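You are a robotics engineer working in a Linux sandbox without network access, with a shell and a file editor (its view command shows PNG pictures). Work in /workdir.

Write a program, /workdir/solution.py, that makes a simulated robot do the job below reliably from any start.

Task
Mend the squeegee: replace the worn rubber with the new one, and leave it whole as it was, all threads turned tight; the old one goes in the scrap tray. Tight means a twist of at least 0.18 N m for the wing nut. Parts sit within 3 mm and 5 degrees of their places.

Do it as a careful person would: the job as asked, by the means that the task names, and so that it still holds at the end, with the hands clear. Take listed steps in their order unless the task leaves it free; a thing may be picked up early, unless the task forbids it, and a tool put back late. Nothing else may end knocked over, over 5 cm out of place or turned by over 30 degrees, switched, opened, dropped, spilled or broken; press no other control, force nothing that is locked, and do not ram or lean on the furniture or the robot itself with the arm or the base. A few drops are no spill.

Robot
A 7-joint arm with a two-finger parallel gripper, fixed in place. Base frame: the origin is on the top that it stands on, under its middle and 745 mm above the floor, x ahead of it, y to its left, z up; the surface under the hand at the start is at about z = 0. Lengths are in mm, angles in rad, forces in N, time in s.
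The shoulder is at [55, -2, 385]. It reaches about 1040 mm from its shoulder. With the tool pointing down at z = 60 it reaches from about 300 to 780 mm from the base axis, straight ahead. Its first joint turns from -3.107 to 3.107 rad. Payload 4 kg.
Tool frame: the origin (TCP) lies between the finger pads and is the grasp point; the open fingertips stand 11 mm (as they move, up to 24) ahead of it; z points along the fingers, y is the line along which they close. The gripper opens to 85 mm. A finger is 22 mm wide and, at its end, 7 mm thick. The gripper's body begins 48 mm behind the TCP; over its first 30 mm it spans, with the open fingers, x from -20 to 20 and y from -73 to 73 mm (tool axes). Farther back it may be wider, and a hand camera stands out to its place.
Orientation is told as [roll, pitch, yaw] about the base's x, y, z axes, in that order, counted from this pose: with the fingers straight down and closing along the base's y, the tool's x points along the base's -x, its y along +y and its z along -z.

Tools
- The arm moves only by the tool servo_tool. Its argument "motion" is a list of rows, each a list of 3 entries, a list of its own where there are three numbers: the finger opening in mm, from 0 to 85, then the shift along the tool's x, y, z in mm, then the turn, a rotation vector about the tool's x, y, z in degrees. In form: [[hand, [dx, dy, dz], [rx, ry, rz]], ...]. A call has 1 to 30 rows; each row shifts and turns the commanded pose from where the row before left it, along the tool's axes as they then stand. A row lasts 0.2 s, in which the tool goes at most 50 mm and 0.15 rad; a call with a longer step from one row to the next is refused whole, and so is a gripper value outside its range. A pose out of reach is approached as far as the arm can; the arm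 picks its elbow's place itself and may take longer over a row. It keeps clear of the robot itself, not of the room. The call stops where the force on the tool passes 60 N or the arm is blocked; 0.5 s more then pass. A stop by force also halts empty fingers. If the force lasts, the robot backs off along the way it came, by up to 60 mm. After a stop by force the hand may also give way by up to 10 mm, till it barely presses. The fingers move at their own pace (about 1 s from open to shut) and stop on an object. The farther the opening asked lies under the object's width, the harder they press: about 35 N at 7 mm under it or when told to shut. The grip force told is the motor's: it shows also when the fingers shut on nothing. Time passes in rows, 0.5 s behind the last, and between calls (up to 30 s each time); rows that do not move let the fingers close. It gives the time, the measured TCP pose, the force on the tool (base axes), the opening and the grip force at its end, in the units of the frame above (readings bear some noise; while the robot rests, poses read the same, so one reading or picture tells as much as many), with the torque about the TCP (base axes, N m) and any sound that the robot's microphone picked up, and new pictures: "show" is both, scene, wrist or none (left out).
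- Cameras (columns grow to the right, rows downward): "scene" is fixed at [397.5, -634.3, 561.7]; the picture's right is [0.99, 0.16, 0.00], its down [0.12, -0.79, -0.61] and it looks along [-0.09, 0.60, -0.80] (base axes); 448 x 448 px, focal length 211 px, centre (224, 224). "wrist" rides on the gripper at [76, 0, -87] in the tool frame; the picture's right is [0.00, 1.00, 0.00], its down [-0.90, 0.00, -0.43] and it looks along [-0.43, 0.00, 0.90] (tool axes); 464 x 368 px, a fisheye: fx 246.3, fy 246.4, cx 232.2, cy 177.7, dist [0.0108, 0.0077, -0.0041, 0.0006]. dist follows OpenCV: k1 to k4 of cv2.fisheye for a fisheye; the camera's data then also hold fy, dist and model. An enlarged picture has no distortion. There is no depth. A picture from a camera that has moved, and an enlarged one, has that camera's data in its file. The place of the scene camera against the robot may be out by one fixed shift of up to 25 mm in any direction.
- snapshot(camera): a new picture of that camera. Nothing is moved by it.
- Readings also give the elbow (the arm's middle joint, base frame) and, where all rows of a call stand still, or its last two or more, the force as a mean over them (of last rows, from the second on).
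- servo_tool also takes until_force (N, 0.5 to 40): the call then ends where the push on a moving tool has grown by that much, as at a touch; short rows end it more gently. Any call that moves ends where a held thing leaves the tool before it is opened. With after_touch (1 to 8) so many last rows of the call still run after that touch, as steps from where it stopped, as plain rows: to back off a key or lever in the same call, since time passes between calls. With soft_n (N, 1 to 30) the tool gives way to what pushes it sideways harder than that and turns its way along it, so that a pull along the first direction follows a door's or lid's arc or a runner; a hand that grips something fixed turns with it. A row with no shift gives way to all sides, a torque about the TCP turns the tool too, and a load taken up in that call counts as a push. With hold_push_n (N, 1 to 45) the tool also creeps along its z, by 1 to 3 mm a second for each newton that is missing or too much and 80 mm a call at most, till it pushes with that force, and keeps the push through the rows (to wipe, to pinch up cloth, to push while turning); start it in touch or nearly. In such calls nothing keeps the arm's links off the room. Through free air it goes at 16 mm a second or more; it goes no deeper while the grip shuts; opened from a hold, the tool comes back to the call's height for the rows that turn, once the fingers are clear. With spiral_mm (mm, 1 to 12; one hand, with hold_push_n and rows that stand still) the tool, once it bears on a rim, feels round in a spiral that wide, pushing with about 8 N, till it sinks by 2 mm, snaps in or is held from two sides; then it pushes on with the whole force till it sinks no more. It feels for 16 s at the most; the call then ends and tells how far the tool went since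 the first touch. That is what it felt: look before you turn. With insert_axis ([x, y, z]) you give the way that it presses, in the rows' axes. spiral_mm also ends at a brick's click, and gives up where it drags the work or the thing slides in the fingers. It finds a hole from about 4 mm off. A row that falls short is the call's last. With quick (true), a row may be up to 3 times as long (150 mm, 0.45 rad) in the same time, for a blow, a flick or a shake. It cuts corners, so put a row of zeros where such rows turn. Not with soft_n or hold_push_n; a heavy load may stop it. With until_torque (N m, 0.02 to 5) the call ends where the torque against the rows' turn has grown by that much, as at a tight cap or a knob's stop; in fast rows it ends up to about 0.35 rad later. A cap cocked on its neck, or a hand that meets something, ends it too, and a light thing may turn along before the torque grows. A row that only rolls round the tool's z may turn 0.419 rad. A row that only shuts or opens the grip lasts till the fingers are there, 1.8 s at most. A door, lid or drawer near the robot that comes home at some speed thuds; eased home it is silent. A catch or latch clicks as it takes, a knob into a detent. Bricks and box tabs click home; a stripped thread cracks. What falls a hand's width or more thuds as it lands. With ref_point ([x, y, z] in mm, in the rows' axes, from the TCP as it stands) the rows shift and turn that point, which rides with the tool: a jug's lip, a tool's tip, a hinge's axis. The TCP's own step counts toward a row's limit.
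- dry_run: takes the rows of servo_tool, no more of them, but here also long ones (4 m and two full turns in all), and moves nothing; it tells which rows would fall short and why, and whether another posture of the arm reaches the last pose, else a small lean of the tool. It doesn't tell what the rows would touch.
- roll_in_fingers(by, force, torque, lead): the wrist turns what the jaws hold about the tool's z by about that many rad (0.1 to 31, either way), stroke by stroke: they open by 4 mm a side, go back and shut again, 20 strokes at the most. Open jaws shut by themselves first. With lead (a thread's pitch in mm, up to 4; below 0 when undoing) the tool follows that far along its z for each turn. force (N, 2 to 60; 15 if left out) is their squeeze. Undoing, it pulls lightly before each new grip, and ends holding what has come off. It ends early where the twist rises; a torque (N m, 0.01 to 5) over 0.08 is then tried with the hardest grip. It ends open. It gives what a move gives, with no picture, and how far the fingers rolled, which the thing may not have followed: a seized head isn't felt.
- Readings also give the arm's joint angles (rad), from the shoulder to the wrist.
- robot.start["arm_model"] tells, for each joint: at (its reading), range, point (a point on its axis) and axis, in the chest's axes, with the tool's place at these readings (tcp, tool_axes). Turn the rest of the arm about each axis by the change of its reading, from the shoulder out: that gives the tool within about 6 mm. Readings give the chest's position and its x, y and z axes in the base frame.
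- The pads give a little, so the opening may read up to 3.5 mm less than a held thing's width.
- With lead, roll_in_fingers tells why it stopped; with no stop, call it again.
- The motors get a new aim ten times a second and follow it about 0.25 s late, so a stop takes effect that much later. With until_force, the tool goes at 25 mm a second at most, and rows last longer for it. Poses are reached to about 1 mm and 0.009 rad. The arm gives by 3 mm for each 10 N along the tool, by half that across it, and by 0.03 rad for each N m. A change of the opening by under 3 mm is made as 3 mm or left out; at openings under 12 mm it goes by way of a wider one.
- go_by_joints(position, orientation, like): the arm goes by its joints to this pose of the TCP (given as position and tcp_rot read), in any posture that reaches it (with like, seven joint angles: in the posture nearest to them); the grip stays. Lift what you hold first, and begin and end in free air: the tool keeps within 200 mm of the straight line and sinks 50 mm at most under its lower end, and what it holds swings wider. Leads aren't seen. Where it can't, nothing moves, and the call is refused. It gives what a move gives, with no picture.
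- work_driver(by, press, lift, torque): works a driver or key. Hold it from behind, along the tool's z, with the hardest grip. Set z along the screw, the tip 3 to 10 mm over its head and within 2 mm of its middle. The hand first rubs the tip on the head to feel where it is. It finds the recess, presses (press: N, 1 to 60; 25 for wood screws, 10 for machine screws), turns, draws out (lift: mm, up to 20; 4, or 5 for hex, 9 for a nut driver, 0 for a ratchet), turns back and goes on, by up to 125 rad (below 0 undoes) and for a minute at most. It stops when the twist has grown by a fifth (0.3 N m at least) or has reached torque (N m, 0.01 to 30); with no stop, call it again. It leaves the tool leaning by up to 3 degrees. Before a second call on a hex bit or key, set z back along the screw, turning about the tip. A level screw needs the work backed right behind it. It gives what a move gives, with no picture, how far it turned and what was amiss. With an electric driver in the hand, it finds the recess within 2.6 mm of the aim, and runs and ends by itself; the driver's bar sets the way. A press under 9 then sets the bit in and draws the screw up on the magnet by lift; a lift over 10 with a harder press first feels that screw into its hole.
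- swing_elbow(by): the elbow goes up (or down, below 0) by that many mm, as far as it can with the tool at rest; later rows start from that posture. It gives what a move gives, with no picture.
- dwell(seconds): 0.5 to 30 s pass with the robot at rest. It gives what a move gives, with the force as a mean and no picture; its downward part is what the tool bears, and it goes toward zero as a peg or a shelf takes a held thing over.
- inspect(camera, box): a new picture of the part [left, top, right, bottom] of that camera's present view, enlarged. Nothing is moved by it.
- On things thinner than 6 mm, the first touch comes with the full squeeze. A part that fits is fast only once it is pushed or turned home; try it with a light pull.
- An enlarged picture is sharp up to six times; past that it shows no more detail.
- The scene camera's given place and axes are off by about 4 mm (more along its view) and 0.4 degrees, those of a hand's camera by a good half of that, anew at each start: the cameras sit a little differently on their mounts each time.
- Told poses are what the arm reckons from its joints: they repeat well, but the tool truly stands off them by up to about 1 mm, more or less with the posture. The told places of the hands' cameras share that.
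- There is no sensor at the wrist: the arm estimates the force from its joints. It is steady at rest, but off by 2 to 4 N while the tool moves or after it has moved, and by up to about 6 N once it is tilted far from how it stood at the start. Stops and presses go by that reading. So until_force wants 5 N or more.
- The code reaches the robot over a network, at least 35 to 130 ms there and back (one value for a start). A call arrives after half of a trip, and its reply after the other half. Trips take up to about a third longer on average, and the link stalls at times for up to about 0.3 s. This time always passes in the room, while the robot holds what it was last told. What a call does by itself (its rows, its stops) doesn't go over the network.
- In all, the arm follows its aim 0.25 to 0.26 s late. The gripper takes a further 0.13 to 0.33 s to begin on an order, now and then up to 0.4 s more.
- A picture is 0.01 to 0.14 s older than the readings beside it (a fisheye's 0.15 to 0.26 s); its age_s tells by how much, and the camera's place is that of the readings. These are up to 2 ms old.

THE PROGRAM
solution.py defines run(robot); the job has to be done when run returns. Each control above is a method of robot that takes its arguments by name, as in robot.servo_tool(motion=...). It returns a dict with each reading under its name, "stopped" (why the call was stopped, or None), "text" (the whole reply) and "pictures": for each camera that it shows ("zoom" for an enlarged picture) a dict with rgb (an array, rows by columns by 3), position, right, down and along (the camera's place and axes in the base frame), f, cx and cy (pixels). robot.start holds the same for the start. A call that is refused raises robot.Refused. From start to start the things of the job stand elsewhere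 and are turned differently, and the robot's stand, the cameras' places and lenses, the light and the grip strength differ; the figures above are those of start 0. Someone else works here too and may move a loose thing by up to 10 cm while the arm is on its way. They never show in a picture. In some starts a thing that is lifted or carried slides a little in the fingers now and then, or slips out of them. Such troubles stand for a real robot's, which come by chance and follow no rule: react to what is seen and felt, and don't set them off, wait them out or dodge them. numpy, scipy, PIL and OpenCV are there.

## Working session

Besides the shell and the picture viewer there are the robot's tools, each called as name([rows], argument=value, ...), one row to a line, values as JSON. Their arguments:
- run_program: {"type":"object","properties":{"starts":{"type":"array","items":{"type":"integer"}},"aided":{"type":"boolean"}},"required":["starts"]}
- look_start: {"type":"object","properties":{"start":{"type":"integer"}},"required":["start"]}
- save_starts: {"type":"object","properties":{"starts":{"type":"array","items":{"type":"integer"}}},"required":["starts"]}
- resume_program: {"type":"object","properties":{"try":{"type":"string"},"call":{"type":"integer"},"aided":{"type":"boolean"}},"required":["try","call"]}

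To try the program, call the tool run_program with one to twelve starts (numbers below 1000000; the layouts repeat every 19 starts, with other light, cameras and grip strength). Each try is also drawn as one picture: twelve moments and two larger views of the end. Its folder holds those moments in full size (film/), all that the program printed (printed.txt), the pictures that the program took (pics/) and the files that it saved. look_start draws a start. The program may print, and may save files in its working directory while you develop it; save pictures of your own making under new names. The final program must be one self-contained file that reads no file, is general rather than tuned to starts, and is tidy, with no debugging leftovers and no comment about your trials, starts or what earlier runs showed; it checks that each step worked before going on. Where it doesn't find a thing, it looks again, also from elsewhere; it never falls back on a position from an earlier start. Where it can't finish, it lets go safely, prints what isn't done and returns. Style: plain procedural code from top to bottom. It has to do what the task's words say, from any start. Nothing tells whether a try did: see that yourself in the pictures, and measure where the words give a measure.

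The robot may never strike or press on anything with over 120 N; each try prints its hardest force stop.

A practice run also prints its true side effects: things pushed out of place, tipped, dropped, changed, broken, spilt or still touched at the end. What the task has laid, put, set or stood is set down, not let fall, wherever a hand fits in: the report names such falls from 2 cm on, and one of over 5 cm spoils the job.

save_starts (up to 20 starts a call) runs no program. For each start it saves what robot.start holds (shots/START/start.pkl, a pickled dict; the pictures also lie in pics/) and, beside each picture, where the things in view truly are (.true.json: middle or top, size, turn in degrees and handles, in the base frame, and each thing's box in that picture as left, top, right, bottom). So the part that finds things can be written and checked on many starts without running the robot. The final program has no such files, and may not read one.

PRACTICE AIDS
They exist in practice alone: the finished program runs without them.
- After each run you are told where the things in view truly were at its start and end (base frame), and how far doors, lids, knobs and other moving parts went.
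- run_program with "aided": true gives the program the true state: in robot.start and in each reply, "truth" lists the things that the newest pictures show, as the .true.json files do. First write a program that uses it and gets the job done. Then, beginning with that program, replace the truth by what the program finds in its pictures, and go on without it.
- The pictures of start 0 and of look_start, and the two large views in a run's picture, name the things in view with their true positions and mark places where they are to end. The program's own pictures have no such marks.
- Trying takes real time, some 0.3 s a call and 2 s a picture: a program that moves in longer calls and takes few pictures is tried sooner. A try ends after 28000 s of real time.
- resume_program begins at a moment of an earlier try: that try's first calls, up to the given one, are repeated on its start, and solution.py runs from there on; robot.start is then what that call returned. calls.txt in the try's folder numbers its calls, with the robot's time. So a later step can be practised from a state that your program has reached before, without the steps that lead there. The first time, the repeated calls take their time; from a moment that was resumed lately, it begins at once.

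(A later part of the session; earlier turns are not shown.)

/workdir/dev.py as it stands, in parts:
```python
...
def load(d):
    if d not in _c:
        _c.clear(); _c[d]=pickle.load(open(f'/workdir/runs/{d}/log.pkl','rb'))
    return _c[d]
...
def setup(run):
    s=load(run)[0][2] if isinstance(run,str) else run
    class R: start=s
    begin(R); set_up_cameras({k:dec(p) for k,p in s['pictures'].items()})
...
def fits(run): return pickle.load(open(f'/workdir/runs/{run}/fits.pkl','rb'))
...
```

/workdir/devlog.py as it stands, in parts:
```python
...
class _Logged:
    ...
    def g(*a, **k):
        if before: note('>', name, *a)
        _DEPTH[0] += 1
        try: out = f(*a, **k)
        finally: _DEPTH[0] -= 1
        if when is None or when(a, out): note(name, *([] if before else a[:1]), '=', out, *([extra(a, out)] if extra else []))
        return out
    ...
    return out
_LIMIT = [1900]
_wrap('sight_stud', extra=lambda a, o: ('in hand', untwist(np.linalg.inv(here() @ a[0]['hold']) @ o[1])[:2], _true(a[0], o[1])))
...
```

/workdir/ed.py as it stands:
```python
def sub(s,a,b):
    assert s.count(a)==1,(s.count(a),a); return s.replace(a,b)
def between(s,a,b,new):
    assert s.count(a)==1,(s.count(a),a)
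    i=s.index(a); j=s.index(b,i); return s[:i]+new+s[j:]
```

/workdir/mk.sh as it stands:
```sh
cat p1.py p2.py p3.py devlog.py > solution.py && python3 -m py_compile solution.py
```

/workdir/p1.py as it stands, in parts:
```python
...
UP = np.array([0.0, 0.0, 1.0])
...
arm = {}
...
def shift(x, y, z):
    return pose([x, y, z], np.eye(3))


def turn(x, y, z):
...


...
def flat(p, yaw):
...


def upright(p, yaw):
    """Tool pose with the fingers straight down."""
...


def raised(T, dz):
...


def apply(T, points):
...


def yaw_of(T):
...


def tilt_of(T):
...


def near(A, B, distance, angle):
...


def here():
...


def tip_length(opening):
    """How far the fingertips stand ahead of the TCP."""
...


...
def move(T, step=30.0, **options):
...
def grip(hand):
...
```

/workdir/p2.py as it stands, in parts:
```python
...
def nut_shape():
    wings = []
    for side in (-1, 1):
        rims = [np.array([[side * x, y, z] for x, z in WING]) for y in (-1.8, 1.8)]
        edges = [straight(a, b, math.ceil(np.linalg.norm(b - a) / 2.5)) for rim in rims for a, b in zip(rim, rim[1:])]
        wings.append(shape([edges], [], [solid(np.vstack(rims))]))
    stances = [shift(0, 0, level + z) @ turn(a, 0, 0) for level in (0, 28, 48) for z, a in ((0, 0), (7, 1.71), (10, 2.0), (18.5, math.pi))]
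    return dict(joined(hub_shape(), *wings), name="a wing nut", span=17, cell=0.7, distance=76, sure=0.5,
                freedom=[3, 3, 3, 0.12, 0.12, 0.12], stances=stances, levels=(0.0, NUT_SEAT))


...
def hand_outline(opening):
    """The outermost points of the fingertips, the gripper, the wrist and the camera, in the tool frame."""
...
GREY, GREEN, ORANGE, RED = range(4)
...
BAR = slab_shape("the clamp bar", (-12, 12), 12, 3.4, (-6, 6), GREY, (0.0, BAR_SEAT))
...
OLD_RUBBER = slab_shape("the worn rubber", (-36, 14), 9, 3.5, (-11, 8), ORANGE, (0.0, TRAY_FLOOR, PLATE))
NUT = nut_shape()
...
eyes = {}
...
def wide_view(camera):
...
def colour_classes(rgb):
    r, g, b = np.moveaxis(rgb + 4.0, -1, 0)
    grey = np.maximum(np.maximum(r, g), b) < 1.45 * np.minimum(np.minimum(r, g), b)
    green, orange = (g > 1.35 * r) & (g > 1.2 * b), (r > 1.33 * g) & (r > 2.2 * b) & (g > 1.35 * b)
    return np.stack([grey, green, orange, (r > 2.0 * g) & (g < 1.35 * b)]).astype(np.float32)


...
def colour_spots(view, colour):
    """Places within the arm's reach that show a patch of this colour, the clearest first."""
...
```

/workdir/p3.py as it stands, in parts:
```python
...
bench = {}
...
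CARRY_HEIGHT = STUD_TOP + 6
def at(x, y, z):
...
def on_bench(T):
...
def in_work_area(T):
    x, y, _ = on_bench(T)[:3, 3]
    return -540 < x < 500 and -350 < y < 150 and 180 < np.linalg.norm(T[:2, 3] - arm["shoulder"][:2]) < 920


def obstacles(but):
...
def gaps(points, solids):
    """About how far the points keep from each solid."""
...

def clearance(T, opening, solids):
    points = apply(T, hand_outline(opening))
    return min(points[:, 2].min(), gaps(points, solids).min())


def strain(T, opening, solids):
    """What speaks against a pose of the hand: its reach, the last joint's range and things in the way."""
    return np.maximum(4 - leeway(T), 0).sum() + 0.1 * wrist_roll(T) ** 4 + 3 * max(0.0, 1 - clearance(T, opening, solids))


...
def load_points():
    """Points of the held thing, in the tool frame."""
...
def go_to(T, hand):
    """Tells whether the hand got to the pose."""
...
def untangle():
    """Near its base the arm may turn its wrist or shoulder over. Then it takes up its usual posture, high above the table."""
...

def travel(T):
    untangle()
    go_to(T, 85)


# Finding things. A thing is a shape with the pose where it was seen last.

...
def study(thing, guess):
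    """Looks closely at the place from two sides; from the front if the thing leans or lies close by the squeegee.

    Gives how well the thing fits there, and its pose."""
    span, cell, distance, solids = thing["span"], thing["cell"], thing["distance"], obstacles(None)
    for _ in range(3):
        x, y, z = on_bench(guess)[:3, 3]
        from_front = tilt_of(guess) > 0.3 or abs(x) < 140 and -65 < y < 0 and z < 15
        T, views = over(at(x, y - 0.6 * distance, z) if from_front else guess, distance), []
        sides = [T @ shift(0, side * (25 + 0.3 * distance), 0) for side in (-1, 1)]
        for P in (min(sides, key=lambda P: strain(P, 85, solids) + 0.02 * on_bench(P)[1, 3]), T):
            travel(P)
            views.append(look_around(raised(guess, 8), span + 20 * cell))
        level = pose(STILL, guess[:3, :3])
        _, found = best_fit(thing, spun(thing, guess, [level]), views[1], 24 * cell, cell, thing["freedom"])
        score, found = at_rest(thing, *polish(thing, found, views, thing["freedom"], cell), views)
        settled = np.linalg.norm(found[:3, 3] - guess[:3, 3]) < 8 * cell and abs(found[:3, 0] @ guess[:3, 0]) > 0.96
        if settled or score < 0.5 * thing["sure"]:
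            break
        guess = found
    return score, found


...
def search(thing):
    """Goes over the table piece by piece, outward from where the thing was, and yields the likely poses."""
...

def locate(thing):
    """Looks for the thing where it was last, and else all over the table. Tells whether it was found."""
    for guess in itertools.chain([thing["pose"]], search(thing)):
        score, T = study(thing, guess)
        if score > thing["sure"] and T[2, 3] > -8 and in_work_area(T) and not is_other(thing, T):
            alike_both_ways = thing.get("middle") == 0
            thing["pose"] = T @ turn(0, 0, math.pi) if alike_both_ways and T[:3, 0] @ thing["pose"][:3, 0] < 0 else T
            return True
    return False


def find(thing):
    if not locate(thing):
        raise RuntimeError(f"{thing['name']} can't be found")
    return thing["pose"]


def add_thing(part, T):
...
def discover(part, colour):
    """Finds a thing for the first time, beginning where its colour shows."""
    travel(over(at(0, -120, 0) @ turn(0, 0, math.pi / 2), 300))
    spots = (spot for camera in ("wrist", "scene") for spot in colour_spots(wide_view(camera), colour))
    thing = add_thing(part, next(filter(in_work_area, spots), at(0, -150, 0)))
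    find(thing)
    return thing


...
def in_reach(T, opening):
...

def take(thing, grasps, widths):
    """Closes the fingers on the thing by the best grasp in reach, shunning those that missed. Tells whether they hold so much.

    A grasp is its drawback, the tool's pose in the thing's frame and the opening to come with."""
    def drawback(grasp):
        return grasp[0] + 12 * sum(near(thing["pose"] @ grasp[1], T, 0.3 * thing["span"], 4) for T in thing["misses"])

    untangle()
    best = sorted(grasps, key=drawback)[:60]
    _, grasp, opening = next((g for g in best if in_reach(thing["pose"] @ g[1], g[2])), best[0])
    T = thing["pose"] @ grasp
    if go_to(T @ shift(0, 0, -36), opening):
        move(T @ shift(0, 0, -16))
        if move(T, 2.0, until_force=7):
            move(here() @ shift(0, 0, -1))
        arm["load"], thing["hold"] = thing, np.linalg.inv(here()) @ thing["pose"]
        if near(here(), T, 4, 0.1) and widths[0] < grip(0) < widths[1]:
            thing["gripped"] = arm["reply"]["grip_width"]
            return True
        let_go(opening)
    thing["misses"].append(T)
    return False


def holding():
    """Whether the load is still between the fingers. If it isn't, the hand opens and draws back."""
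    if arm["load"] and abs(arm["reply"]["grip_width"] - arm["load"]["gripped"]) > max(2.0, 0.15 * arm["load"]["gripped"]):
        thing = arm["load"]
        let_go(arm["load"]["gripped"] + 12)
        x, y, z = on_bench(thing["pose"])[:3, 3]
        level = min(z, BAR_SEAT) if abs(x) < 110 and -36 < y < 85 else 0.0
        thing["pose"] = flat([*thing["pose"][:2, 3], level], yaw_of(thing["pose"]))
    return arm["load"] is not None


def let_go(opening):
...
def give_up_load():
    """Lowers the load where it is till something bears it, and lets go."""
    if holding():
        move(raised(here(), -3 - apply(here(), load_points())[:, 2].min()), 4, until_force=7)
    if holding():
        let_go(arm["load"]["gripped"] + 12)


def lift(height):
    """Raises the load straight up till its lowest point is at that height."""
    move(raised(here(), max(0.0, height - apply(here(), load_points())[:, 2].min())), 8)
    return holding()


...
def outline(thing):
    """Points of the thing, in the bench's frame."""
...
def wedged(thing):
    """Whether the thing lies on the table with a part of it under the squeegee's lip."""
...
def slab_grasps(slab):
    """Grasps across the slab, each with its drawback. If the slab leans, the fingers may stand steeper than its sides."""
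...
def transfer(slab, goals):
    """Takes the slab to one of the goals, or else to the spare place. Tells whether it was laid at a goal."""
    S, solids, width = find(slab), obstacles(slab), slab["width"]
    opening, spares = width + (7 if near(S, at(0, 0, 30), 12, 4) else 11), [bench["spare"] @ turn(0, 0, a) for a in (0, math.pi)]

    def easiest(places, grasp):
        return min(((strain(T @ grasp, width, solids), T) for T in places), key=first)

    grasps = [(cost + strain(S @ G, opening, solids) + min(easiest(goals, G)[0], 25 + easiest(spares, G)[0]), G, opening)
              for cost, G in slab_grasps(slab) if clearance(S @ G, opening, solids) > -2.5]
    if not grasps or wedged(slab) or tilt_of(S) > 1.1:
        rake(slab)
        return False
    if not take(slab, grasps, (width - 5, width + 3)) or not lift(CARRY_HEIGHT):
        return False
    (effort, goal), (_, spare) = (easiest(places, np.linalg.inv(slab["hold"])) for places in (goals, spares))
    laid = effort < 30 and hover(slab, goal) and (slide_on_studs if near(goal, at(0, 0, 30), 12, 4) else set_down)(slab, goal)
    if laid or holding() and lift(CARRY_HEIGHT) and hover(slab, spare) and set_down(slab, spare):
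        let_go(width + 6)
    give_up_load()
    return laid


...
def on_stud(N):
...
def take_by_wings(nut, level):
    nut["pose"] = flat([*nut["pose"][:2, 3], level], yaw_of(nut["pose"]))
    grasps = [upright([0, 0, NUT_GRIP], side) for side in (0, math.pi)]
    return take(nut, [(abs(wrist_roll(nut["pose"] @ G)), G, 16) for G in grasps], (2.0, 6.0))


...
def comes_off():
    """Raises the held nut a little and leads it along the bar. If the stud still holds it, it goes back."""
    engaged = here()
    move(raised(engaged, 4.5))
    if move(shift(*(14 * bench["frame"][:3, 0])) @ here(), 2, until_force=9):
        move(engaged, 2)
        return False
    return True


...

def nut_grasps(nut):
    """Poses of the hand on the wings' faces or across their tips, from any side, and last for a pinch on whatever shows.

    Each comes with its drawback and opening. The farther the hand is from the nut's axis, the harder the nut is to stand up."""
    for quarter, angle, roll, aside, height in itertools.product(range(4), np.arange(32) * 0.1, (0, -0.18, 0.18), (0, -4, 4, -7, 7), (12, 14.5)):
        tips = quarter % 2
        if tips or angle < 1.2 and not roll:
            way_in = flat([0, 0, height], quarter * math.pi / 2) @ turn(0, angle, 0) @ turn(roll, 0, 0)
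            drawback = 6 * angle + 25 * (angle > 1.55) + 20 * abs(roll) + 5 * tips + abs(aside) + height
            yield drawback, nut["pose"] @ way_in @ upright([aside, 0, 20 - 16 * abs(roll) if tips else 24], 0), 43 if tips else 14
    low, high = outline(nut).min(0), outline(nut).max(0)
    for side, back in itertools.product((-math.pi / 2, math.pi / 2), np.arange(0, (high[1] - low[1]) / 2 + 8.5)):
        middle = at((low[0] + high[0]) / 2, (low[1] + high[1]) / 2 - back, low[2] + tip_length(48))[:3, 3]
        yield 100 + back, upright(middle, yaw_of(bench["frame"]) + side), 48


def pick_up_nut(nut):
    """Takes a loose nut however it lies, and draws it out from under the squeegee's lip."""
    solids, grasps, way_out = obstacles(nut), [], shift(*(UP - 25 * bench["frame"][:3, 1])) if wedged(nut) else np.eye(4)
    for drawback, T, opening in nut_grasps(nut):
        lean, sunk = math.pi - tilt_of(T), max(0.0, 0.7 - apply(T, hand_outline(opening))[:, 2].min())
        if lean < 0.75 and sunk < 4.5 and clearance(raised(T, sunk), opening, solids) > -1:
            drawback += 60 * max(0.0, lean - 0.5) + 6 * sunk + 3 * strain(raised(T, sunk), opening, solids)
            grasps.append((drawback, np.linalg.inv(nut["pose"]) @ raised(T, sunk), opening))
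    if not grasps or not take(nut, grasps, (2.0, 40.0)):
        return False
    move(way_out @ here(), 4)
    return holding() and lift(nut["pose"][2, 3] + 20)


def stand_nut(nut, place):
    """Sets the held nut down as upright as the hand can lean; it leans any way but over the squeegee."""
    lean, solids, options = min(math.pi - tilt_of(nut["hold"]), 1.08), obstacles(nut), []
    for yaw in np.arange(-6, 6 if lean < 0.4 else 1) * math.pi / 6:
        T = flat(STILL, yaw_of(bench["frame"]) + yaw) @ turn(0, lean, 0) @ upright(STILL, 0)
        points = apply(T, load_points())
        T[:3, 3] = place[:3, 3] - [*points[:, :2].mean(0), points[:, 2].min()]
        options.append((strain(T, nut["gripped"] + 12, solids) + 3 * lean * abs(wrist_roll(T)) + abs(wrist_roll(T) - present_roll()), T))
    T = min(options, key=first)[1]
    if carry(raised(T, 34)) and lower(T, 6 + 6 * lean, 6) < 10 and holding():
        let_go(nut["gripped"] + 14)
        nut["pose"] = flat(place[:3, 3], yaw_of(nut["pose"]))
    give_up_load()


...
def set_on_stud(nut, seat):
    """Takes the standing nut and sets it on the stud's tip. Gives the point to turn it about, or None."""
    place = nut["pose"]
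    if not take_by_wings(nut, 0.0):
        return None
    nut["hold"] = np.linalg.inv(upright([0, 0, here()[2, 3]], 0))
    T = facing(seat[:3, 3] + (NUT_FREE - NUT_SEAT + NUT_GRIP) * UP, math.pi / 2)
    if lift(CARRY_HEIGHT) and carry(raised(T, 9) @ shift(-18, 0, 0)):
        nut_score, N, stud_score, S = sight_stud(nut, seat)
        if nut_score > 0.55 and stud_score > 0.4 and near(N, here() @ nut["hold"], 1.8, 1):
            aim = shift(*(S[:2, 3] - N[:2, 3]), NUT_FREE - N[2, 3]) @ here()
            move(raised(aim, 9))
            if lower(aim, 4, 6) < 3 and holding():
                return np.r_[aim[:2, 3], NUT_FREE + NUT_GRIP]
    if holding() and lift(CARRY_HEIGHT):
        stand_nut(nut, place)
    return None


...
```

```bash
cd /workdir && for f in p1 p2 p3; do cp $f.py old/${f}_v14.py; done && cat > x1.py <<'E'
from ed import *
s=open('p2.py').read()
s=sub(s,'''    green, orange = (g > 1.35 * r) & (g > 1.2 * b), (r > 1.33 * g) & (r > 2.2 * b) & (g > 1.35 * b)''',
'''    green, orange = (g > 1.25 * r) & (g > 1.1 * b), (r > 1.22 * g) & (r > 1.65 * b) & (g > 1.3 * b)''')
s=sub(s,'''(10, 2.0), (18.5, math.pi))]
''','''(10, 2.0), (18.5, math.pi))]
    stances += [shift(0, 0, z) @ turn(0, a, 0) for z, a in ((5.5, 0.85), (17, 1.62))]
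''')
open('p2.py','w').write(s)

s=open('p3.py').read()
s=sub(s,'''def clearance(T, opening, solids):
    points = apply(T, hand_outline(opening))
''','''def clearance(T, opening, solids):
    """How far the hand keeps from the table and the solids, at this pose and on its way in."""
    points = np.vstack([apply(T @ shift(0, 0, -back), hand_outline(opening)) for back in (0, 4, 12, 24)])
''')
s=sub(s,'''def travel(T):
    untangle()
    go_to(T, 85)
''','''def travel(T):
    """Takes the open hand to the pose, or as far above it as the things there ask."""
    solids = obstacles(None)
    untangle()
    go_to(min((raised(T, dz) for dz in range(0, 100, 5)), key=lambda P: P[2, 3] + 20 * max(0.0, 5 - clearance(P, 85, solids))), 85)
''')
s=sub(s,'''    x, y, _ = on_bench(T)[:3, 3]
    return -540 < x < 500 and -350 < y < 150 and 180''','''    x, y, z = on_bench(T)[:3, 3]
    return -540 < x < 500 and -350 < y < 150 and -8 < z < 90 and 180''')
s=sub(s,'y - 0.6 * distance','y - 0.9 * distance')
s=sub(s,'''        if settled or score < 0.5 * thing["sure"]:''','''        if settled or score < 0.5 * thing["sure"] or not in_work_area(found):''')
s=sub(s,''' and T[2, 3] > -8 and in_work_area(T)''',''' and in_work_area(T)''')
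s=between(s,'def take(thing','def holding','''def take(thing, grasps):
    """Closes the fingers on the thing by the best grasp in reach, shunning those that missed. Tells whether they hold it.

    A grasp is its drawback, the tool's pose in the thing's frame, the opening to come with and the widths that the fingers may find."""
    def drawback(grasp):
        return grasp[0] + 12 * sum(near(thing["pose"] @ grasp[1], T, 0.3 * thing["span"], 4) for T in thing["misses"])

    untangle()
    best = sorted(grasps, key=drawback)[:60]
    _, grasp, opening, (thinnest, thickest) = next((g for g in best if in_reach(thing["pose"] @ g[1], g[2])), best[0])
    T = thing["pose"] @ grasp
    if go_to(T @ shift(0, 0, -36), opening):
        if move(T @ shift(0, 0, -14), 5.0, until_force=9) or move(T, 2.0, until_force=7):
            move(here() @ shift(0, 0, -1))
        arm["load"], thing["hold"] = thing, np.linalg.inv(here()) @ thing["pose"]
        if near(here(), T, 4, 0.1) and thinnest < grip(0) < thickest:
            thing["gripped"] = arm["reply"]["grip_width"]
            return True
        let_go(opening)
    thing["misses"].append(T)
    return False


''')
s=sub(s,'''    move(raised(here(), max(0.0, height - apply(here(), load_points())[:, 2].min())), 8)
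    return holding()''','''    if holding():
        move(raised(here(), max(0.0, height - apply(here(), load_points())[:, 2].min())), 8)
    return holding()''')
s=sub(s,'''25 + easiest(spares, G)[0]), G, opening)
              for cost, G in slab_grasps(slab) if''','''25 + easiest(spares, G)[0]), G, opening,
               (width - 5, width + 3)) for cost, G in slab_grasps(slab) if''')
s=sub(s,'take(slab, grasps, (width - 5, width + 3))','take(slab, grasps)')
s=sub(s,'''    if laid or holding() and lift(CARRY_HEIGHT) and''','''    if laid or lift(CARRY_HEIGHT) and''')
s=sub(s,'''G, 16) for G in grasps], (2.0, 6.0))''','''G, 16, (2.0, 5.2)) for G in grasps])''')
s=sub(s,'''2, until_force=9):
        move(engaged, 2)''','''2, until_force=9) and holding():
        move(engaged, 2)''')
s=between(s,'def nut_grasps','def stand_nut','''def nut_grasps(nut):
    """Poses of the hand on the wings' faces or across their tips, from any side, and last for a pinch on whatever shows.

    Each comes with its drawback, opening and widths. The farther the hand is from the nut's axis, the harder the nut is to stand up."""
    for quarter, angle, roll, aside, height in itertools.product(range(4), np.arange(32) * 0.1, (0, -0.18, 0.18), (0, -4, 4, -7, 7), (12, 14.5)):
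        way_in = nut["pose"] @ flat([0, 0, height], quarter * math.pi / 2) @ turn(0, angle, 0) @ turn(roll, 0, 0)
        drawback = 6 * angle + 25 * (angle > 1.55) + 20 * abs(roll) + abs(aside) + height
        if quarter % 2:
            yield drawback + 5, way_in @ upright([aside, 0, 18], 0), 43, (28, 39)
        elif angle < 1.2 and not roll:
            yield drawback, way_in @ upright([aside, 0, 24], 0), 14, (2.0, 5.0)
    low, high = outline(nut).min(0), outline(nut).max(0)
    for side, back in itertools.product((-math.pi / 2, math.pi / 2), np.arange(0, (high[1] - low[1]) / 2 + 8.5)):
        middle = at((low[0] + high[0]) / 2, (low[1] + high[1]) / 2 - back, low[2] + tip_length(48))[:3, 3]
        yield 100 + back, upright(middle, yaw_of(bench["frame"]) + side), 48, (2.0, 40)


def between_pads(nut, T, margin):
    """How wide the part of the nut is that lies between the pads, at least so far from their edges."""
    x, y, z = apply(np.linalg.inv(T) @ nut["pose"], nut["edges"][:, :3]).T
    covered = y[(np.abs(x) < 11 - margin) & (z < tip_length(35) - margin)]
    return np.ptp(covered) if len(covered) else 0.0


def pick_up_nut(nut):
    """Takes a loose nut however it lies, and draws it out from under the squeegee's lip."""
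    solids, grasps, way_out = obstacles(nut), [], shift(*(UP - 25 * bench["frame"][:3, 1])) if wedged(nut) else np.eye(4)
    for drawback, T, opening, widths in nut_grasps(nut):
        lean, T = math.pi - tilt_of(T), raised(T, max(0.0, 0.7 - apply(T, hand_outline(opening))[:, 2].min()))
        margins = sum(between_pads(nut, T, margin) > widths[0] for margin in (1, 2, 3)) if lean < 0.75 else 0
        if margins and clearance(T, opening, solids) > 0.5:
            drawback += 60 * max(0.0, lean - 0.5) + (40, 12, 0)[margins - 1] + 3 * strain(T, opening + 2, solids)
            grasps.append((drawback, np.linalg.inv(nut["pose"]) @ T, opening, widths))
    if not grasps or not take(nut, grasps):
        return False
    if move(way_out @ here(), 4, until_force=15) and holding():
        let_go(nut["gripped"] + 8)
    return lift(nut["pose"][2, 3] + 20)


''')
s=sub(s,'''    if holding() and lift(CARRY_HEIGHT):
        stand_nut(nut, place)''','''    if lift(CARRY_HEIGHT):
        stand_nut(nut, place)''')
open('p3.py','w').write(s)
E
python3 x1.py && sh mk.sh && cat > t18.py <<'E'
exec(open('/workdir/dev.py').read())
import glob
got={}
def take(thing,grasps):
    c,G,op,w=min(grasps,key=first); T=thing['pose']@G
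    print('   n',len(grasps),'cost %.0f op %d lean %.2f hold %.2f clear %.1f'%(c,op,math.pi-tilt_of(T),math.pi-tilt_of(G),clearance(T,op,obstacles(thing))),'w',[round(between_pads(thing,T,m)) for m in (1,2,3,4)],'ytilt %.2f'%T[2,1],end=''); return False
for d in sorted(glob.glob('runs/01[34]_start1*')):
    run=d[5:]
    setup(run); Fs=fits(run)
    N=[f for f in Fs if f['part']=='a wing nut' and f['q']>0.6 and len(f['calls'])==2]
    bench.update(frame=N[0]['frame'],things=[]); add_thing(OLD_RUBBER,at(0,0,24)); add_thing(BAR,at(0,0,33)); nut=add_thing(NUT,np.eye(4))
    seen=[]
    for f in N:
        T=f['T']; B=on_bench(T)
        if any(near(T,s,10,0.3) for s in seen) or on_stud(T) or tilt_of(T)<0.2 and (B[1,3]<-52 or B[2,3]>30): continue
        seen.append(T); nut['pose']=T
        print(run[2]+run[-3:],'q %.2f'%f['q'],B[:3,3].round(),'yaw %.0f tilt %.0f'%(math.degrees(yaw_of(B)),math.degrees(tilt_of(T))),'W' if wedged(nut) else '',end='')
        t0=time.time(); pick_up_nut(nut); print()
print(time.time()-t0)
E
python3 t18.py
```

```text
3114 q 0.79 [ 56. -47.   1.] yaw -10 tilt 1    n 114 cost 24 op 43 lean 0.02 hold 0.00 clear 0.8 w [33, 33, 33, 33] ytilt 0.01
3114 q 0.86 [ 55. -56.  10.] yaw 0 tilt 114    n 248 cost 27 op 43 lean 0.50 hold 1.50 clear 0.7 w [33, 33, 33, 9] ytilt 0.00
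3114 q 0.79 [  37. -112.   10.] yaw -149 tilt 115    n 256 cost 72 op 43 lean 0.31 hold 1.70 clear 0.7 w [33, 33, 33, 30] ytilt -0.03
3114 q 0.83 [ 113. -103.   10.] yaw 100 tilt 115    n 292 cost 31 op 43 lean 0.51 hold 1.50 clear 0.7 w [33, 33, 33, 33] ytilt -0.02
3114 q 0.81 [  50. -105.    7.] yaw 99 tilt 98    n 233 cost 37 op 43 lean 0.21 hold 1.50 clear 0.7 w [33, 33, 32, 24] ytilt -0.03
3114 q 0.78 [-37. -96.   8.] yaw 53 tilt 97    n 309 cost 28 op 43 lean 0.49 hold 1.21 clear 0.7 w [33, 33, 33, 29] ytilt -0.01
3114 q 0.82 [ 57. -19.  43.] yaw 2 tilt 115    n 55 cost 26 op 43 lean 0.51 hold 1.50 clear 1.0 w [33, 33, 33, 33] ytilt 0.00
3114 q 0.78 [ 67. -48.   7.] yaw 62 tilt 99 W   n 50 cost 100 op 48 lean 0.00 hold 1.72 clear 0.7 w [26, 25, 24, 22] ytilt 0.00
3114 q 0.79 [ 65. -55.   8.] yaw 61 tilt 96    n 50 cost 100 op 48 lean 0.00 hold 1.67 clear 0.9 w [26, 25, 25, 24] ytilt -0.00
3114 q 0.79 [ 62. -71.  10.] yaw 65 tilt 114    n 162 cost 27 op 43 lean 0.49 hold 1.50 clear 0.7 w [33, 33, 33, 6] ytilt -0.01
3114 q 0.79 [-51. -48.   8.] yaw -70 tilt 97 W   n 50 cost 100 op 48 lean 0.00 hold 1.69 clear 1.3 w [24, 23, 21, 16] ytilt 0.00
3114 q 0.81 [-52. -52.   9.] yaw -70 tilt 95    n 50 cost 100 op 48 lean 0.00 hold 1.66 clear 2.1 w [24, 23, 23, 18] ytilt 0.00
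3115 q 0.79 [ 29. -55.   8.] yaw -20 tilt 96    n 189 cost 32 op 43 lean 0.48 hold 1.21 clear 0.7 w [33, 33, 31, 20] ytilt -0.03
3115 q 0.82 [ 30. -58.  10.] yaw -21 tilt 115    n 186 cost 35 op 43 lean 0.50 hold 1.50 clear 0.7 w [33, 33, 33, 33] ytilt 0.01
3115 q 0.75 [ 101. -106.    7.] yaw 80 tilt 97    n 276 cost 29 op 43 lean 0.39 hold 1.30 clear 0.7 w [33, 33, 29, 20] ytilt -0.02
3116 q 0.82 [ 36. -44.   1.] yaw -12 tilt 0 W   n 53 cost 27 op 43 lean 0.40 hold 0.40 clear 1.9 w [33, 33, 33, 33] ytilt -0.00
3116 q 0.86 [-18. -51.  10.] yaw -6 tilt 115    n 200 cost 29 op 43 lean 0.50 hold 1.50 clear 0.7 w [33, 33, 33, 6] ytilt 0.00
3116 q 0.82 [-16. -49.   8.] yaw -6 tilt 99    n 235 cost 32 op 43 lean 0.51 hold 1.21 clear 0.7 w [33, 33, 31, 20] ytilt 0.03
3116 q 0.88 [-12. -41.  10.] yaw -20 tilt 115 W   n 65 cost 63 op 43 lean 0.30 hold 1.70 clear 0.7 w [33, 33, 32, 9] ytilt 0.01
3116 q 0.78 [ -9. -40.   9.] yaw -20 tilt 100 W   n 63 cost 46 op 43 lean 0.24 hold 1.50 clear 0.7 w [33, 33, 29, 10] ytilt 0.02
3117 q 0.80 [ 41. -44.   1.] yaw -11 tilt 2 W   n 49 cost 30 op 43 lean 0.31 hold 0.30 clear 1.2 w [33, 33, 33, 33] ytilt -0.03
3117 q 0.79 [ 41. -50.   8.] yaw -3 tilt 97    n 255 cost 28 op 43 lean 0.25 hold 1.50 clear 0.7 w [33, 33, 32, 6] ytilt 0.15
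3117 q 0.83 [ 45. -64.  11.] yaw -4 tilt 114    n 311 cost 27 op 43 lean 0.49 hold 1.50 clear 0.7 w [33, 33, 33, 32] ytilt -0.00
3117 q 0.81 [  46. -138.    8.] yaw 69 tilt 99    n 263 cost 30 op 43 lean 0.33 hold 1.40 clear 0.7 w [33, 33, 29, 21] ytilt -0.03
3117 q 0.77 [-63. -41.   0.] yaw 166 tilt 1 W   n 12 cost 111 op 48 lean 0.00 hold 0.02 clear 0.7 w [24, 22, 21, 20] ytilt 0.00
3117 q 0.79 [-63. -41.   1.] yaw -14 tilt 1 W   n 12 cost 111 op 48 lean 0.00 hold 0.02 clear 0.7 w [24, 22, 21, 20] ytilt -0.00
3117 q 0.73 [-57. -43.   1.] yaw -58 tilt 1 W   n 40 cost 47 op 14 lean 0.52 hold 0.50 clear 0.9 w [4, 4, 4, 4] ytilt 0.00
3117 q 0.78 [-57. -44.   1.] yaw 126 tilt 2 W   n 38 cost 50 op 14 lean 0.63 hold 0.60 clear 1.8 w [4, 4, 4, 4] ytilt 0.00
3117 q 0.77 [ 11. -38.  10.] yaw 37 tilt 101 W   n 46 cost 101 op 48 lean 0.00 hold 1.75 clear 0.6 w [29, 29, 29, 29] ytilt -0.00
3117 q 0.78 [  8. -40.   9.] yaw 38 tilt 100 W   n 46 cost 101 op 48 lean 0.00 hold 1.74 clear 0.9 w [29, 29, 29, 29] ytilt -0.00
3122 q 0.81 [ 34. -39.  10.] yaw -40 tilt 101 W   n 44 cost 102 op 48 lean 0.00 hold 1.77 clear 0.6 w [29, 29, 29, 29] ytilt -0.00
3122 q 0.69 [ 21. -30.   9.] yaw 14 tilt 102 W   n 18 cost 112 op 48 lean 0.00 hold 1.79 clear 0.7 w [32, 32, 31, 30] ytilt 0.00
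3123 q 0.76 [-17. -44.   0.] yaw 57 tilt 2 W   n 43 cost 29 op 14 lean 0.53 hold 0.50 clear 1.6 w [4, 4, 4, 4] ytilt 0.01
3123 q 0.72 [-17. -44.  -0.] yaw -123 tilt 1 W   n 40 cost 30 op 14 lean 0.52 hold 0.50 clear 1.3 w [4, 4, 4, 4] ytilt -0.00
3123 q 0.70 [-23. -42.   2.] yaw 48 tilt 21 W   n 53 cost 21 op 14 lean 0.37 hold 0.00 clear 0.8 w [4, 4, 4, 4] ytilt 0.19
3123 q 0.83 [-17.  23.  24.] yaw 173 tilt 0 
3123 q 0.82 [-17.  23.  24.] yaw -7 tilt 0 
3123 q 0.88 [-19. -42.  10.] yaw -4 tilt 114 W   n 130 cost 27 op 43 lean 0.50 hold 1.50 clear 0.7 w [33, 33, 32, 6] ytilt 0.01
3123 q 0.80 [ 106. -106.    9.] yaw 78 tilt 114    n 208 cost 34 op 43 lean 0.49 hold 1.50 clear 0.7 w [33, 32, 32, 11] ytilt -0.03
3123 q 0.81 [  51. -106.    6.] yaw 98 tilt 98    n 168 cost 49 op 43 lean 0.21 hold 1.50 clear 0.7 w [33, 29, 22, 21] ytilt -0.04
3132 q 0.74 [-30. -43.   0.] yaw 49 tilt 2 W   n 32 cost 50 op 14 lean 0.73 hold 0.70 clear 0.7 w [4, 4, 4, 4] ytilt 0.00
3132 q 0.75 [ 38. -43.  -0.] yaw -60 tilt 1 W   n 45 cost 41 op 14 lean 0.52 hold 0.50 clear 2.0 w [4, 4, 4, 4] ytilt 0.01
3132 q 0.79 [ 28. -54.   8.] yaw 10 tilt 96    n 219 cost 29 op 43 lean 0.48 hold 1.21 clear 0.7 w [33, 33, 32, 29] ytilt 0.02
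3132 q 0.85 [ 26. -57.  10.] yaw 11 tilt 114    n 195 cost 31 op 43 lean 0.49 hold 1.50 clear 0.7 w [33, 33, 33, 33] ytilt 0.00
3132 q 0.80 [ 106. -105.    7.] yaw 82 tilt 98    n 289 cost 29 op 43 lean 0.40 hold 1.30 clear 0.7 w [33, 33, 31, 20] ytilt 0.01
3132 q 0.82 [ 48. -21.  36.] yaw 92 tilt 27    n 452 cost 13 op 14 lean 0.28 hold 0.20 clear 4.0 w [4, 4, 4, 0] ytilt -0.06
3132 q 0.78 [ 42. -39.   0.] yaw 175 tilt 1 W   n 28 cost 34 op 43 lean 0.39 hold 0.40 clear 1.4 w [33, 33, 33, 33] ytilt -0.01
3132 q 0.82 [ 40. -97.   9.] yaw -5 tilt 114    n 236 cost 31 op 43 lean 0.50 hold 1.50 clear 0.7 w [33, 33, 33, 11] ytilt 0.01
3132 q 0.84 [ 116. -105.    9.] yaw 89 tilt 115    n 249 cost 53 op 43 lean 0.31 hold 1.70 clear 0.7 w [33, 33, 32, 22] ytilt -0.02
3132 q 0.78 [  63. -103.    7.] yaw 84 tilt 98    n 261 cost 30 op 43 lean 0.21 hold 1.50 clear 0.7 w [33, 33, 29, 22] ytilt -0.01
3132 q 0.79 [126. -96.   7.] yaw -120 tilt 98    n 241 cost 54 op 43 lean 0.41 hold 1.30 clear 0.7 w [33, 32, 29, 20] ytilt -0.01
4114 q 0.81 [ 63. -52.   1.] yaw 161 tilt 1    n 126 cost 28 op 43 lean 0.51 hold 0.50 clear 1.2 w [33, 33, 33, 33] ytilt -0.01
4114 q 0.80 [ 63. -52.   1.] yaw -19 tilt 1    n 124 cost 28 op 43 lean 0.01 hold 0.00 clear 0.6 w [33, 33, 33, 33] ytilt 0.01
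4114 q 0.75 [ -6. -48.   1.] yaw -172 tilt 1    n 155 cost 24 op 43 lean 0.01 hold 0.00 clear 2.5 w [33, 33, 33, 33] ytilt 0.01
4114 q 0.75 [ -6. -48.   1.] yaw 8 tilt 1    n 158 cost 24 op 43 lean 0.01 hold 0.00 clear 2.6 w [33, 33, 33, 33] ytilt 0.01
4114 q 0.75 [ 55. -47.   1.] yaw 14 tilt 1    n 91 cost 38 op 43 lean 0.41 hold 0.40 clear 1.7 w [33, 33, 33, 33] ytilt -0.02
4114 q 0.78 [ 54. -47.   0.] yaw -166 tilt 1    n 89 cost 37 op 43 lean 0.41 hold 0.40 clear 1.7 w [33, 33, 33, 33] ytilt -0.02
4114 q 0.84 [ 58. -50.   8.] yaw 95 tilt 112 W   n 48 cost 102 op 48 lean 0.00 hold 1.96 clear 0.7 w [21, 21, 21, 19] ytilt -0.00
4114 q 0.81 [ 113. -128.   10.] yaw 161 tilt 115    n 259 cost 29 op 43 lean 0.50 hold 1.50 clear 0.7 w [33, 33, 32, 6] ytilt -0.01
4114 q 0.71 [-45. -42.   4.] yaw 82 tilt 36 W   n 97 cost 13 op 14 lean 0.44 hold 0.20 clear 3.3 w [4, 4, 4, 0] ytilt 0.20
4115 q 0.77 [-47. -46.   0.] yaw -113 tilt 1 W   n 64 cost 19 op 14 lean 0.42 hold 0.40 clear 1.7 w [4, 4, 4, 4] ytilt -0.00
4115 q 0.75 [ 26. -47.  -0.] yaw 21 tilt 2 W   n 41 cost 35 op 43 lean 0.50 hold 0.50 clear 0.7 w [33, 33, 33, 33] ytilt -0.03
4115 q 0.76 [ 26. -47.  -1.] yaw -159 tilt 1 W   n 38 cost 34 op 43 lean 0.50 hold 0.50 clear 0.7 w [33, 33, 33, 33] ytilt -0.02
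4115 q 0.66 [ 39. -36.   0.] yaw 35 tilt 1 W   n 10 cost 116 op 48 lean 0.00 hold 0.01 clear 0.7 w [17, 8, 7, 6] ytilt 0.00
4115 q 0.61 [ 39. -36.   1.] yaw -147 tilt 2 W   n 12 cost 116 op 48 lean 0.00 hold 0.03 clear 0.7 w [17, 8, 7, 4] ytilt 0.00
4116 q 0.82 [ 42. -63.   9.] yaw 34 tilt 114    n 149 cost 57 op 43 lean 0.13 hold 2.00 clear 0.7 w [33, 33, 30, 27] ytilt 0.13
4116 q 0.81 [ 42. -57.   8.] yaw -17 tilt 98    n 236 cost 35 op 43 lean 0.30 hold 1.40 clear 0.7 w [33, 33, 29, 21] ytilt 0.04
4116 q 0.78 [ 47. -97.   8.] yaw -19 tilt 97    n 295 cost 31 op 43 lean 0.49 hold 1.21 clear 0.7 w [33, 33, 32, 20] ytilt -0.01
4116 q 0.78 [ 33. -47.  -1.] yaw 175 tilt 1    n 154 cost 20 op 43 lean 0.30 hold 0.30 clear 0.9 w [33, 33, 33, 33] ytilt -0.01
4116 q 0.80 [  4. -50.   0.] yaw 139 tilt 3 W   n 61 cost 30 op 14 lean 0.45 hold 0.40 clear 2.4 w [4, 4, 4, 4] ytilt 0.00
4116 q 0.78 [  4. -50.   0.] yaw -41 tilt 3 W   n 61 cost 30 op 14 lean 0.45 hold 0.40 clear 2.4 w [4, 4, 4, 4] ytilt 0.00
4116 q 0.76 [ 10. -41.   5.] yaw -90 tilt 39 W   n 104 cost 15 op 14 lean 0.48 hold 0.20 clear 4.5 w [4, 4, 4, 0] ytilt -0.03
4116 q 0.75 [ 13. -36.  -0.] yaw 172 tilt 0 W   n 4 cost 127 op 48 lean 0.00 hold 0.01 clear 0.7 w [6, 2, 0, 0] ytilt 0.00
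4116 q 0.75 [ 13. -36.  -0.] yaw -8 tilt 0 W   n 4 cost 128 op 48 lean 0.00 hold 0.01 clear 0.7 w [10, 2, 0, 0] ytilt -0.00
4116 q 0.76 [-25. -44.   0.] yaw 178 tilt 0 W   n 123 cost 21 op 43 lean 0.50 hold 0.50 clear 1.3 w [33, 33, 33, 33] ytilt -0.00
4116 q 0.76 [-25. -44.  -0.] yaw -1 tilt 1 W   n 126 cost 22 op 43 lean 0.50 hold 0.50 clear 1.4 w [33, 33, 33, 33] ytilt -0.02
4116 q 0.81 [ 36. -48.   0.] yaw -33 tilt 1 W   n 37 cost 62 op 14 lean 0.72 hold 0.70 clear 0.5 w [4, 4, 4, 4] ytilt 0.00
4116 q 0.83 [ 36. -49.   2.] yaw 147 tilt 1 W   n 38 cost 55 op 14 lean 0.72 hold 0.70 clear 1.1 w [4, 4, 4, 4] ytilt 0.00
4117 q 0.82 [ 42. -45.   1.] yaw -11 tilt 1 W   n 72 cost 29 op 43 lean 0.21 hold 0.20 clear 1.5 w [33, 33, 33, 33] ytilt -0.02
4117 q 0.80 [ 42. -45.   1.] yaw 169 tilt 2 W   n 70 cost 29 op 43 lean 0.21 hold 0.20 clear 1.5 w [33, 33, 33, 33] ytilt -0.03
4117 q 0.81 [-34. -48.   8.] yaw -13 tilt 98    n 220 cost 29 op 43 lean 0.50 hold 1.21 clear 0.7 w [33, 33, 29, 20] ytilt 0.06
4117 q 0.81 [-42. -52.   2.] yaw 139 tilt 3 W   n 71 cost 43 op 14 lean 0.25 hold 0.20 clear 1.5 w [4, 4, 4, 4] ytilt 0.00
4117 q 0.72 [ -2. -45.   2.] yaw 117 tilt 1 W   n 57 cost 34 op 14 lean 0.31 hold 0.30 clear 1.5 w [4, 4, 4, 4] ytilt -0.00
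4117 q 0.74 [ -3. -44.   0.] yaw -63 tilt 1 W   n 52 cost 35 op 14 lean 0.52 hold 0.50 clear 1.2 w [4, 4, 4, 4] ytilt 0.01
4117 q 0.78 [ 43. -47.   1.] yaw -105 tilt 1 W   n 87 cost 19 op 14 lean 0.42 hold 0.40 clear 1.4 w [4, 4, 4, 4] ytilt -0.00
4117 q 0.79 [-43. -44.   1.] yaw -9 tilt 1 W   n 69 cost 30 op 43 lean 0.21 hold 0.20 clear 1.6 w [33, 33, 33, 33] ytilt -0.02
4117 q 0.79 [-43. -44.   0.] yaw 172 tilt 1 W   n 67 cost 30 op 43 lean 0.21 hold 0.20 clear 1.5 w [33, 33, 33, 33] ytilt -0.02
4117 q 0.78 [ -9. -43.   5.] yaw 107 tilt 31 W   n 137 cost 14 op 14 lean 0.24 hold 0.30 clear 1.3 w [4, 4, 4, 0] ytilt -0.03
4117 q 0.69 [-24. -45.   1.] yaw 90 tilt 1 W   n 88 cost 16 op 14 lean 0.01 hold 0.00 clear 1.1 w [4, 4, 4, 4] ytilt -0.00
4117 q 0.71 [-25. -44.  -0.] yaw -90 tilt 1 W   n 88 cost 18 op 14 lean 0.02 hold 0.00 clear 0.8 w [4, 4, 4, 4] ytilt -0.01
4117 q 0.80 [-44. -50.   2.] yaw -138 tilt 1 W   n 55 cost 24 op 14 lean 0.49 hold 0.50 clear 1.7 w [4, 4, 4, 4] ytilt -0.01
4117 q 0.83 [-44. -50.   1.] yaw 42 tilt 1 W   n 53 cost 24 op 14 lean 0.49 hold 0.50 clear 2.0 w [4, 4, 4, 4] ytilt -0.00
4117 q 0.75 [ -38. -107.    9.] yaw 115 tilt 99    n 281 cost 28 op 43 lean 0.29 hold 1.50 clear 0.7 w [33, 33, 32, 6] ytilt -0.18
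4117 q 0.76 [ 63. -44.  10.] yaw 136 tilt 104 W   n 20 cost 115 op 48 lean 0.00 hold 1.81 clear 1.1 w [28, 28, 27, 25] ytilt -0.00
4117 q 0.75 [ 43. -35.   1.] yaw 14 tilt 2 W
4117 q 0.75 [ 43. -35.   1.] yaw -167 tilt 2 W   n 2 cost 156 op 48 lean 0.00 hold 0.03 clear 0.7 w [18, 0, 0, 0] ytilt 0.00
4122 q 0.79 [ 53. -46.   1.] yaw -97 tilt 1 W   n 89 cost 19 op 14 lean 0.02 hold 0.00 clear 0.7 w [4, 4, 4, 4] ytilt -0.01
4122 q 0.71 [ 53. -46.   1.] yaw 83 tilt 1 W   n 87 cost 19 op 14 lean 0.02 hold 0.00 clear 3.2 w [4, 4, 4, 4] ytilt -0.01
4122 q 0.82 [ 48. -46.  10.] yaw 42 tilt 115    n 46 cost 100 op 48 lean 0.00 hold 2.00 clear 0.7 w [29, 29, 29, 29] ytilt -0.00
4122 q 0.81 [  26. -114.    9.] yaw -10 tilt 99    n 297 cost 29 op 43 lean 0.42 hold 1.30 clear 0.7 w [33, 33, 33, 29] ytilt 0.01
4122 q 0.77 [  7. -46.   8.] yaw 19 tilt 97    n 157 cost 29 op 43 lean 0.48 hold 1.21 clear 0.7 w [33, 33, 33, 31] ytilt 0.01
4122 q 0.79 [-32. -39.   1.] yaw 175 tilt 1 W   n 28 cost 36 op 43 lean 0.41 hold 0.40 clear 1.4 w [33, 33, 33, 33] ytilt 0.01
4122 q 0.75 [-32. -39.  -0.] yaw -6 tilt 1 W   n 19 cost 38 op 43 lean 0.51 hold 0.50 clear 0.7 w [33, 33, 33, 33] ytilt 0.01
4122 q 0.78 [ 37. -43.   1.] yaw -144 tilt 3 W   n 28 cost 107 op 48 lean 0.00 hold 0.05 clear 0.9 w [22, 22, 20, 20] ytilt -0.00
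4122 q 0.75 [ 37. -43.   1.] yaw 36 tilt 3 W   n 28 cost 107 op 48 lean 0.00 hold 0.05 clear 1.0 w [22, 22, 20, 20] ytilt -0.00
4122 q 0.79 [ -1. -46.   1.] yaw -18 tilt 1 W   n 49 cost 40 op 43 lean 0.41 hold 0.40 clear 1.2 w [33, 33, 33, 33] ytilt 0.01
4122 q 0.74 [ -1. -46.   1.] yaw 162 tilt 1 W   n 47 cost 41 op 43 lean 0.41 hold 0.40 clear 1.1 w [33, 33, 33, 33] ytilt 0.01
4122 q 0.80 [ -0. -45.   1.] yaw -176 tilt 1 W   n 127 cost 24 op 43 lean 0.02 hold 0.00 clear 1.8 w [33, 33, 33, 33] ytilt -0.01
4122 q 0.79 [  0. -44.   0.] yaw 4 tilt 1 W   n 119 cost 24 op 43 lean 0.02 hold 0.00 clear 1.4 w [33, 33, 33, 33] ytilt -0.02
4122 q 0.83 [ 33. -47.  11.] yaw 24 tilt 114    n 107 cost 27 op 43 lean 0.49 hold 1.50 clear 0.7 w [33, 33, 33, 32] ytilt -0.01
4122 q 0.78 [-11. -52.   1.] yaw -173 tilt 1    n 233 cost 20 op 43 lean 0.01 hold 0.00 clear 0.8 w [33, 33, 33, 33] ytilt -0.01
4122 q 0.73 [-35. -46.   1.] yaw 89 tilt 1 W   n 101 cost 16 op 14 lean 0.02 hold 0.00 clear 2.6 w [4, 4, 4, 4] ytilt -0.01
4122 q 0.80 [ 54. -39.  10.] yaw 74 tilt 115 W   n 34 cost 109 op 48 lean 0.00 hold 2.00 clear 0.7 w [17, 17, 17, 16] ytilt 0.00
4122 q 0.77 [  37. -112.   11.] yaw -34 tilt 114    n 307 cost 26 op 43 lean 0.49 hold 1.50 clear 0.7 w [33, 33, 33, 9] ytilt -0.00
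4122 q 0.80 [-27. -39.   1.] yaw -151 tilt 2 W   n 16 cost 113 op 48 lean 0.00 hold 0.03 clear 0.7 w [22, 19, 19, 17] ytilt 0.00
4122 q 0.77 [-27. -39.   1.] yaw 29 tilt 2 W   n 16 cost 113 op 48 lean 0.00 hold 0.04 clear 0.7 w [22, 19, 19, 17] ytilt 0.00
4123 q 0.84 [-22. -77.   8.] yaw -98 tilt 99    n 227 cost 52 op 43 lean 0.37 hold 1.40 clear 0.7 w [33, 33, 8, 2] ytilt 0.18
4123 q 0.85 [-15. -69.   8.] yaw -102 tilt 99    n 65 cost 95 op 43 lean 0.50 hold 2.20 clear 0.7 w [32, 30, 9, 6] ytilt 0.19
4123 q 0.82 [ -1. -47.  11.] yaw 72 tilt 116 W   n 50 cost 100 op 48 lean 0.00 hold 2.03 clear 0.7 w [24, 23, 21, 17] ytilt -0.00
4132 q 0.74 [-77. -36.  11.] yaw 64 tilt 116 W   n 32 cost 110 op 48 lean 0.00 hold 2.03 clear 0.7 w [14, 13, 13, 13] ytilt -0.00
4132 q 0.81 [  51. -102.    6.] yaw 139 tilt 98    n 128 cost 58 op 43 lean 0.04 hold 1.70 clear 0.7 w [33, 33, 31, 23] ytilt -0.04
4132 q 0.86 [-40. -48.  10.] yaw -175 tilt 114 W   n 21 cost 111 op 48 lean 0.00 hold 2.00 clear 0.7 w [27, 26, 25, 21] ytilt 0.00
4132 q 0.80 [ 31. -54.   8.] yaw 9 tilt 100    n 254 cost 29 op 43 lean 0.44 hold 1.30 clear 0.7 w [33, 33, 31, 20] ytilt -0.02
4132 q 0.79 [ 51. -50.   1.] yaw -11 tilt 1    n 167 cost 25 op 43 lean 0.01 hold 0.00 clear 3.0 w [33, 33, 33, 33] ytilt 0.01
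4132 q 0.75 [ 51. -50.  -0.] yaw 169 tilt 1    n 165 cost 25 op 43 lean 0.01 hold 0.00 clear 2.7 w [33, 33, 33, 33] ytilt 0.01
0.6886696815490723
```

```bash
cd /workdir && cat > x1.py <<'E'
from ed import *
s=open('p3.py').read()
s=between(s,'def clearance','def strain','''def hand_track(T, opening):
    """Points of the hand at this pose and on its way in."""
    return np.vstack([apply(T @ shift(0, 0, -back), hand_outline(opening)) for back in (0, 4, 12, 24)])


def clearance(T, opening, solids):
    points = hand_track(T, opening)
    return min(points[:, 2].min(), gaps(points, solids).min())


''')
s=sub(s,'''        yield 100 + back, upright(middle, yaw_of(bench["frame"]) + side), 48, (2.0, 40)''','''        yield 70 + back, upright(middle, yaw_of(bench["frame"]) + side), 48, (7, 40)''')
s=sub(s,'''        if margins and clearance(T, opening, solids) > 0.5:
            drawback += 60 * max(0.0, lean - 0.5) + (40, 12, 0)[margins - 1] + 3 * strain(T, opening + 2, solids)
''','''        room = gaps(hand_track(T, opening), solids).min() if margins else 0.0
        if room > 0.5:
            drawback += 60 * max(0.0, lean - 0.5) + (40, 12, 0)[margins - 1] + 6 * max(0.0, 3 - room) + 3 * strain(T, opening, solids)
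''')
open('p3.py','w').write(s)
E
python3 x1.py && sh mk.sh && python3 t18.py | awk '{print}' | grep -c "op 48"; cat > t25.py <<'E'
exec(open('/workdir/dev.py').read())
import glob,json
# colour spots at the starts
for d in sorted(glob.glob('runs/01[12]_start*')):
    run=d[5:]; setup(run); s=load(run)[0][2]
    tr={x['name']:np.array(x['centre']) for x in s.get('truth',[])}
    out=[]
    for cam in('scene','wrist'):
        v=eyes[cam]['wide']
        for col,n in((ORANGE,'clamp bar'),(GREEN,'new rubber')):
            sp=colour_spots(v,col)
            k=[i for i,T in enumerate(sp) if n in tr and np.linalg.norm(T[:2,3]-tr[n][:2])<130]
            out.append('%s %s %s/%d'%(cam[0],'O' if col==ORANGE else 'G',k[0] if k else '-',len(sp)))
    print(run,*out,sep='  ')
E
python3 t25.py
```

```text
27Traceback (most recent call last):
  File "/workdir/t25.py", line 6, in <module>
    tr={x['name']:np.array(x['centre']) for x in s.get('truth',[])}
                           ~^^^^^^^^^^
KeyError: 'centre'
```

```bash
cd /workdir && sed -i "s/for x in s.get('truth',\[\])}/for x in s.get('truth',[]) if 'centre' in x}/" t25.py && python3 t25.py
```

```text
011_start0  s O 0/4  s G 0/5  w O 0/4  w G 0/3
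011_start1  s O 0/1  s G 0/1  w O 0/2  w G -/2
011_start10  s O 0/3  s G 0/1  w O 0/4  w G -/0
011_start11  s O 0/4  s G 0/5  w O 0/3  w G 0/5
011_start17  s O 0/3  s G 0/4  w O 0/4  w G 1/4
011_start18  s O 0/4  s G 0/2  w O 0/1  w G -/1
011_start2  s O 0/2  s G 0/3  w O 0/3  w G 0/2
011_start3  s O 0/4  s G 0/2  w O 0/3  w G 0/3
011_start4  s O 0/5  s G 0/1  w O 0/3  w G 0/3
011_start5  s O 0/4  s G 0/3  w O 0/5  w G 0/1
011_start6  s O 0/5  s G 0/3  w O 0/3  w G 0/2
011_start8  s O 0/3  s G 0/2  w O 0/2  w G 0/2
012_start19  s O 0/4  s G 0/4  w O 0/2  w G -/3
012_start20  s O 0/2  s G 0/3  w O 0/2  w G -/1
012_start21  s O 0/3  s G 0/2  w O 0/3  w G -/2
012_start22  s O 0/4  s G 0/5  w O 0/4  w G 0/4
012_start25  s O 0/1  s G 0/2  w O 0/2  w G -/1
012_start26  s O 0/4  s G 1/3  w O 0/1  w G 0/2
012_start27  s O 0/3  s G 0/3  w O 0/2  w G 0/2
012_start28  s O 0/3  s G 0/6  w O 0/2  w G 0/3
012_start31  s O 0/4  s G 0/5  w O 0/2  w G -/2
012_start33  s O 0/4  s G 0/5  w O 0/1  w G -/2
012_start34  s O 0/4  s G 0/6  w O 0/2  w G -/2
012_start37  s O 0/4  s G 0/2  w O 0/1  w G -/1
```

```bash
cd /workdir && cat > x1.py <<'E'
from ed import *
s=open('p3.py').read()
s=sub(s,'''def locate(thing):
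    """Looks for the thing where it was last, and else all over the table. Tells whether it was found."""
    for guess in itertools.chain([thing["pose"]], search(thing)):''','''def locate(thing, hints=()):
    """Looks for the thing where it was last, then at the hints, and else all over the table. Tells whether it was found."""
    for guess in itertools.chain([thing["pose"]], hints, search(thing)):''')
s=sub(s,'''def find(thing):
    if not locate(thing):''','''def find(thing, hints=()):
    if not locate(thing, hints):''')
s=sub(s,'''    spots = (spot for camera in ("wrist", "scene") for spot in colour_spots(wide_view(camera), colour))
    thing = add_thing(part, next(filter(in_work_area, spots), at(0, -150, 0)))
    find(thing)
''','''    spots = [spot for camera in ("wrist", "scene") for spot in list(filter(in_work_area, colour_spots(wide_view(camera), colour)))[:2]]
    thing = add_thing(part, spots[0] if spots else at(0, -150, 0))
    find(thing, spots[1:])
''')
open('p3.py','w').write(s)
E
python3 x1.py && sed -i 's/_LIMIT = \[1900\]/_LIMIT = [4000]/' devlog.py && sh mk.sh && ls trial.py
```

```text
ls: cannot access 'trial.py': No such file or directory
```

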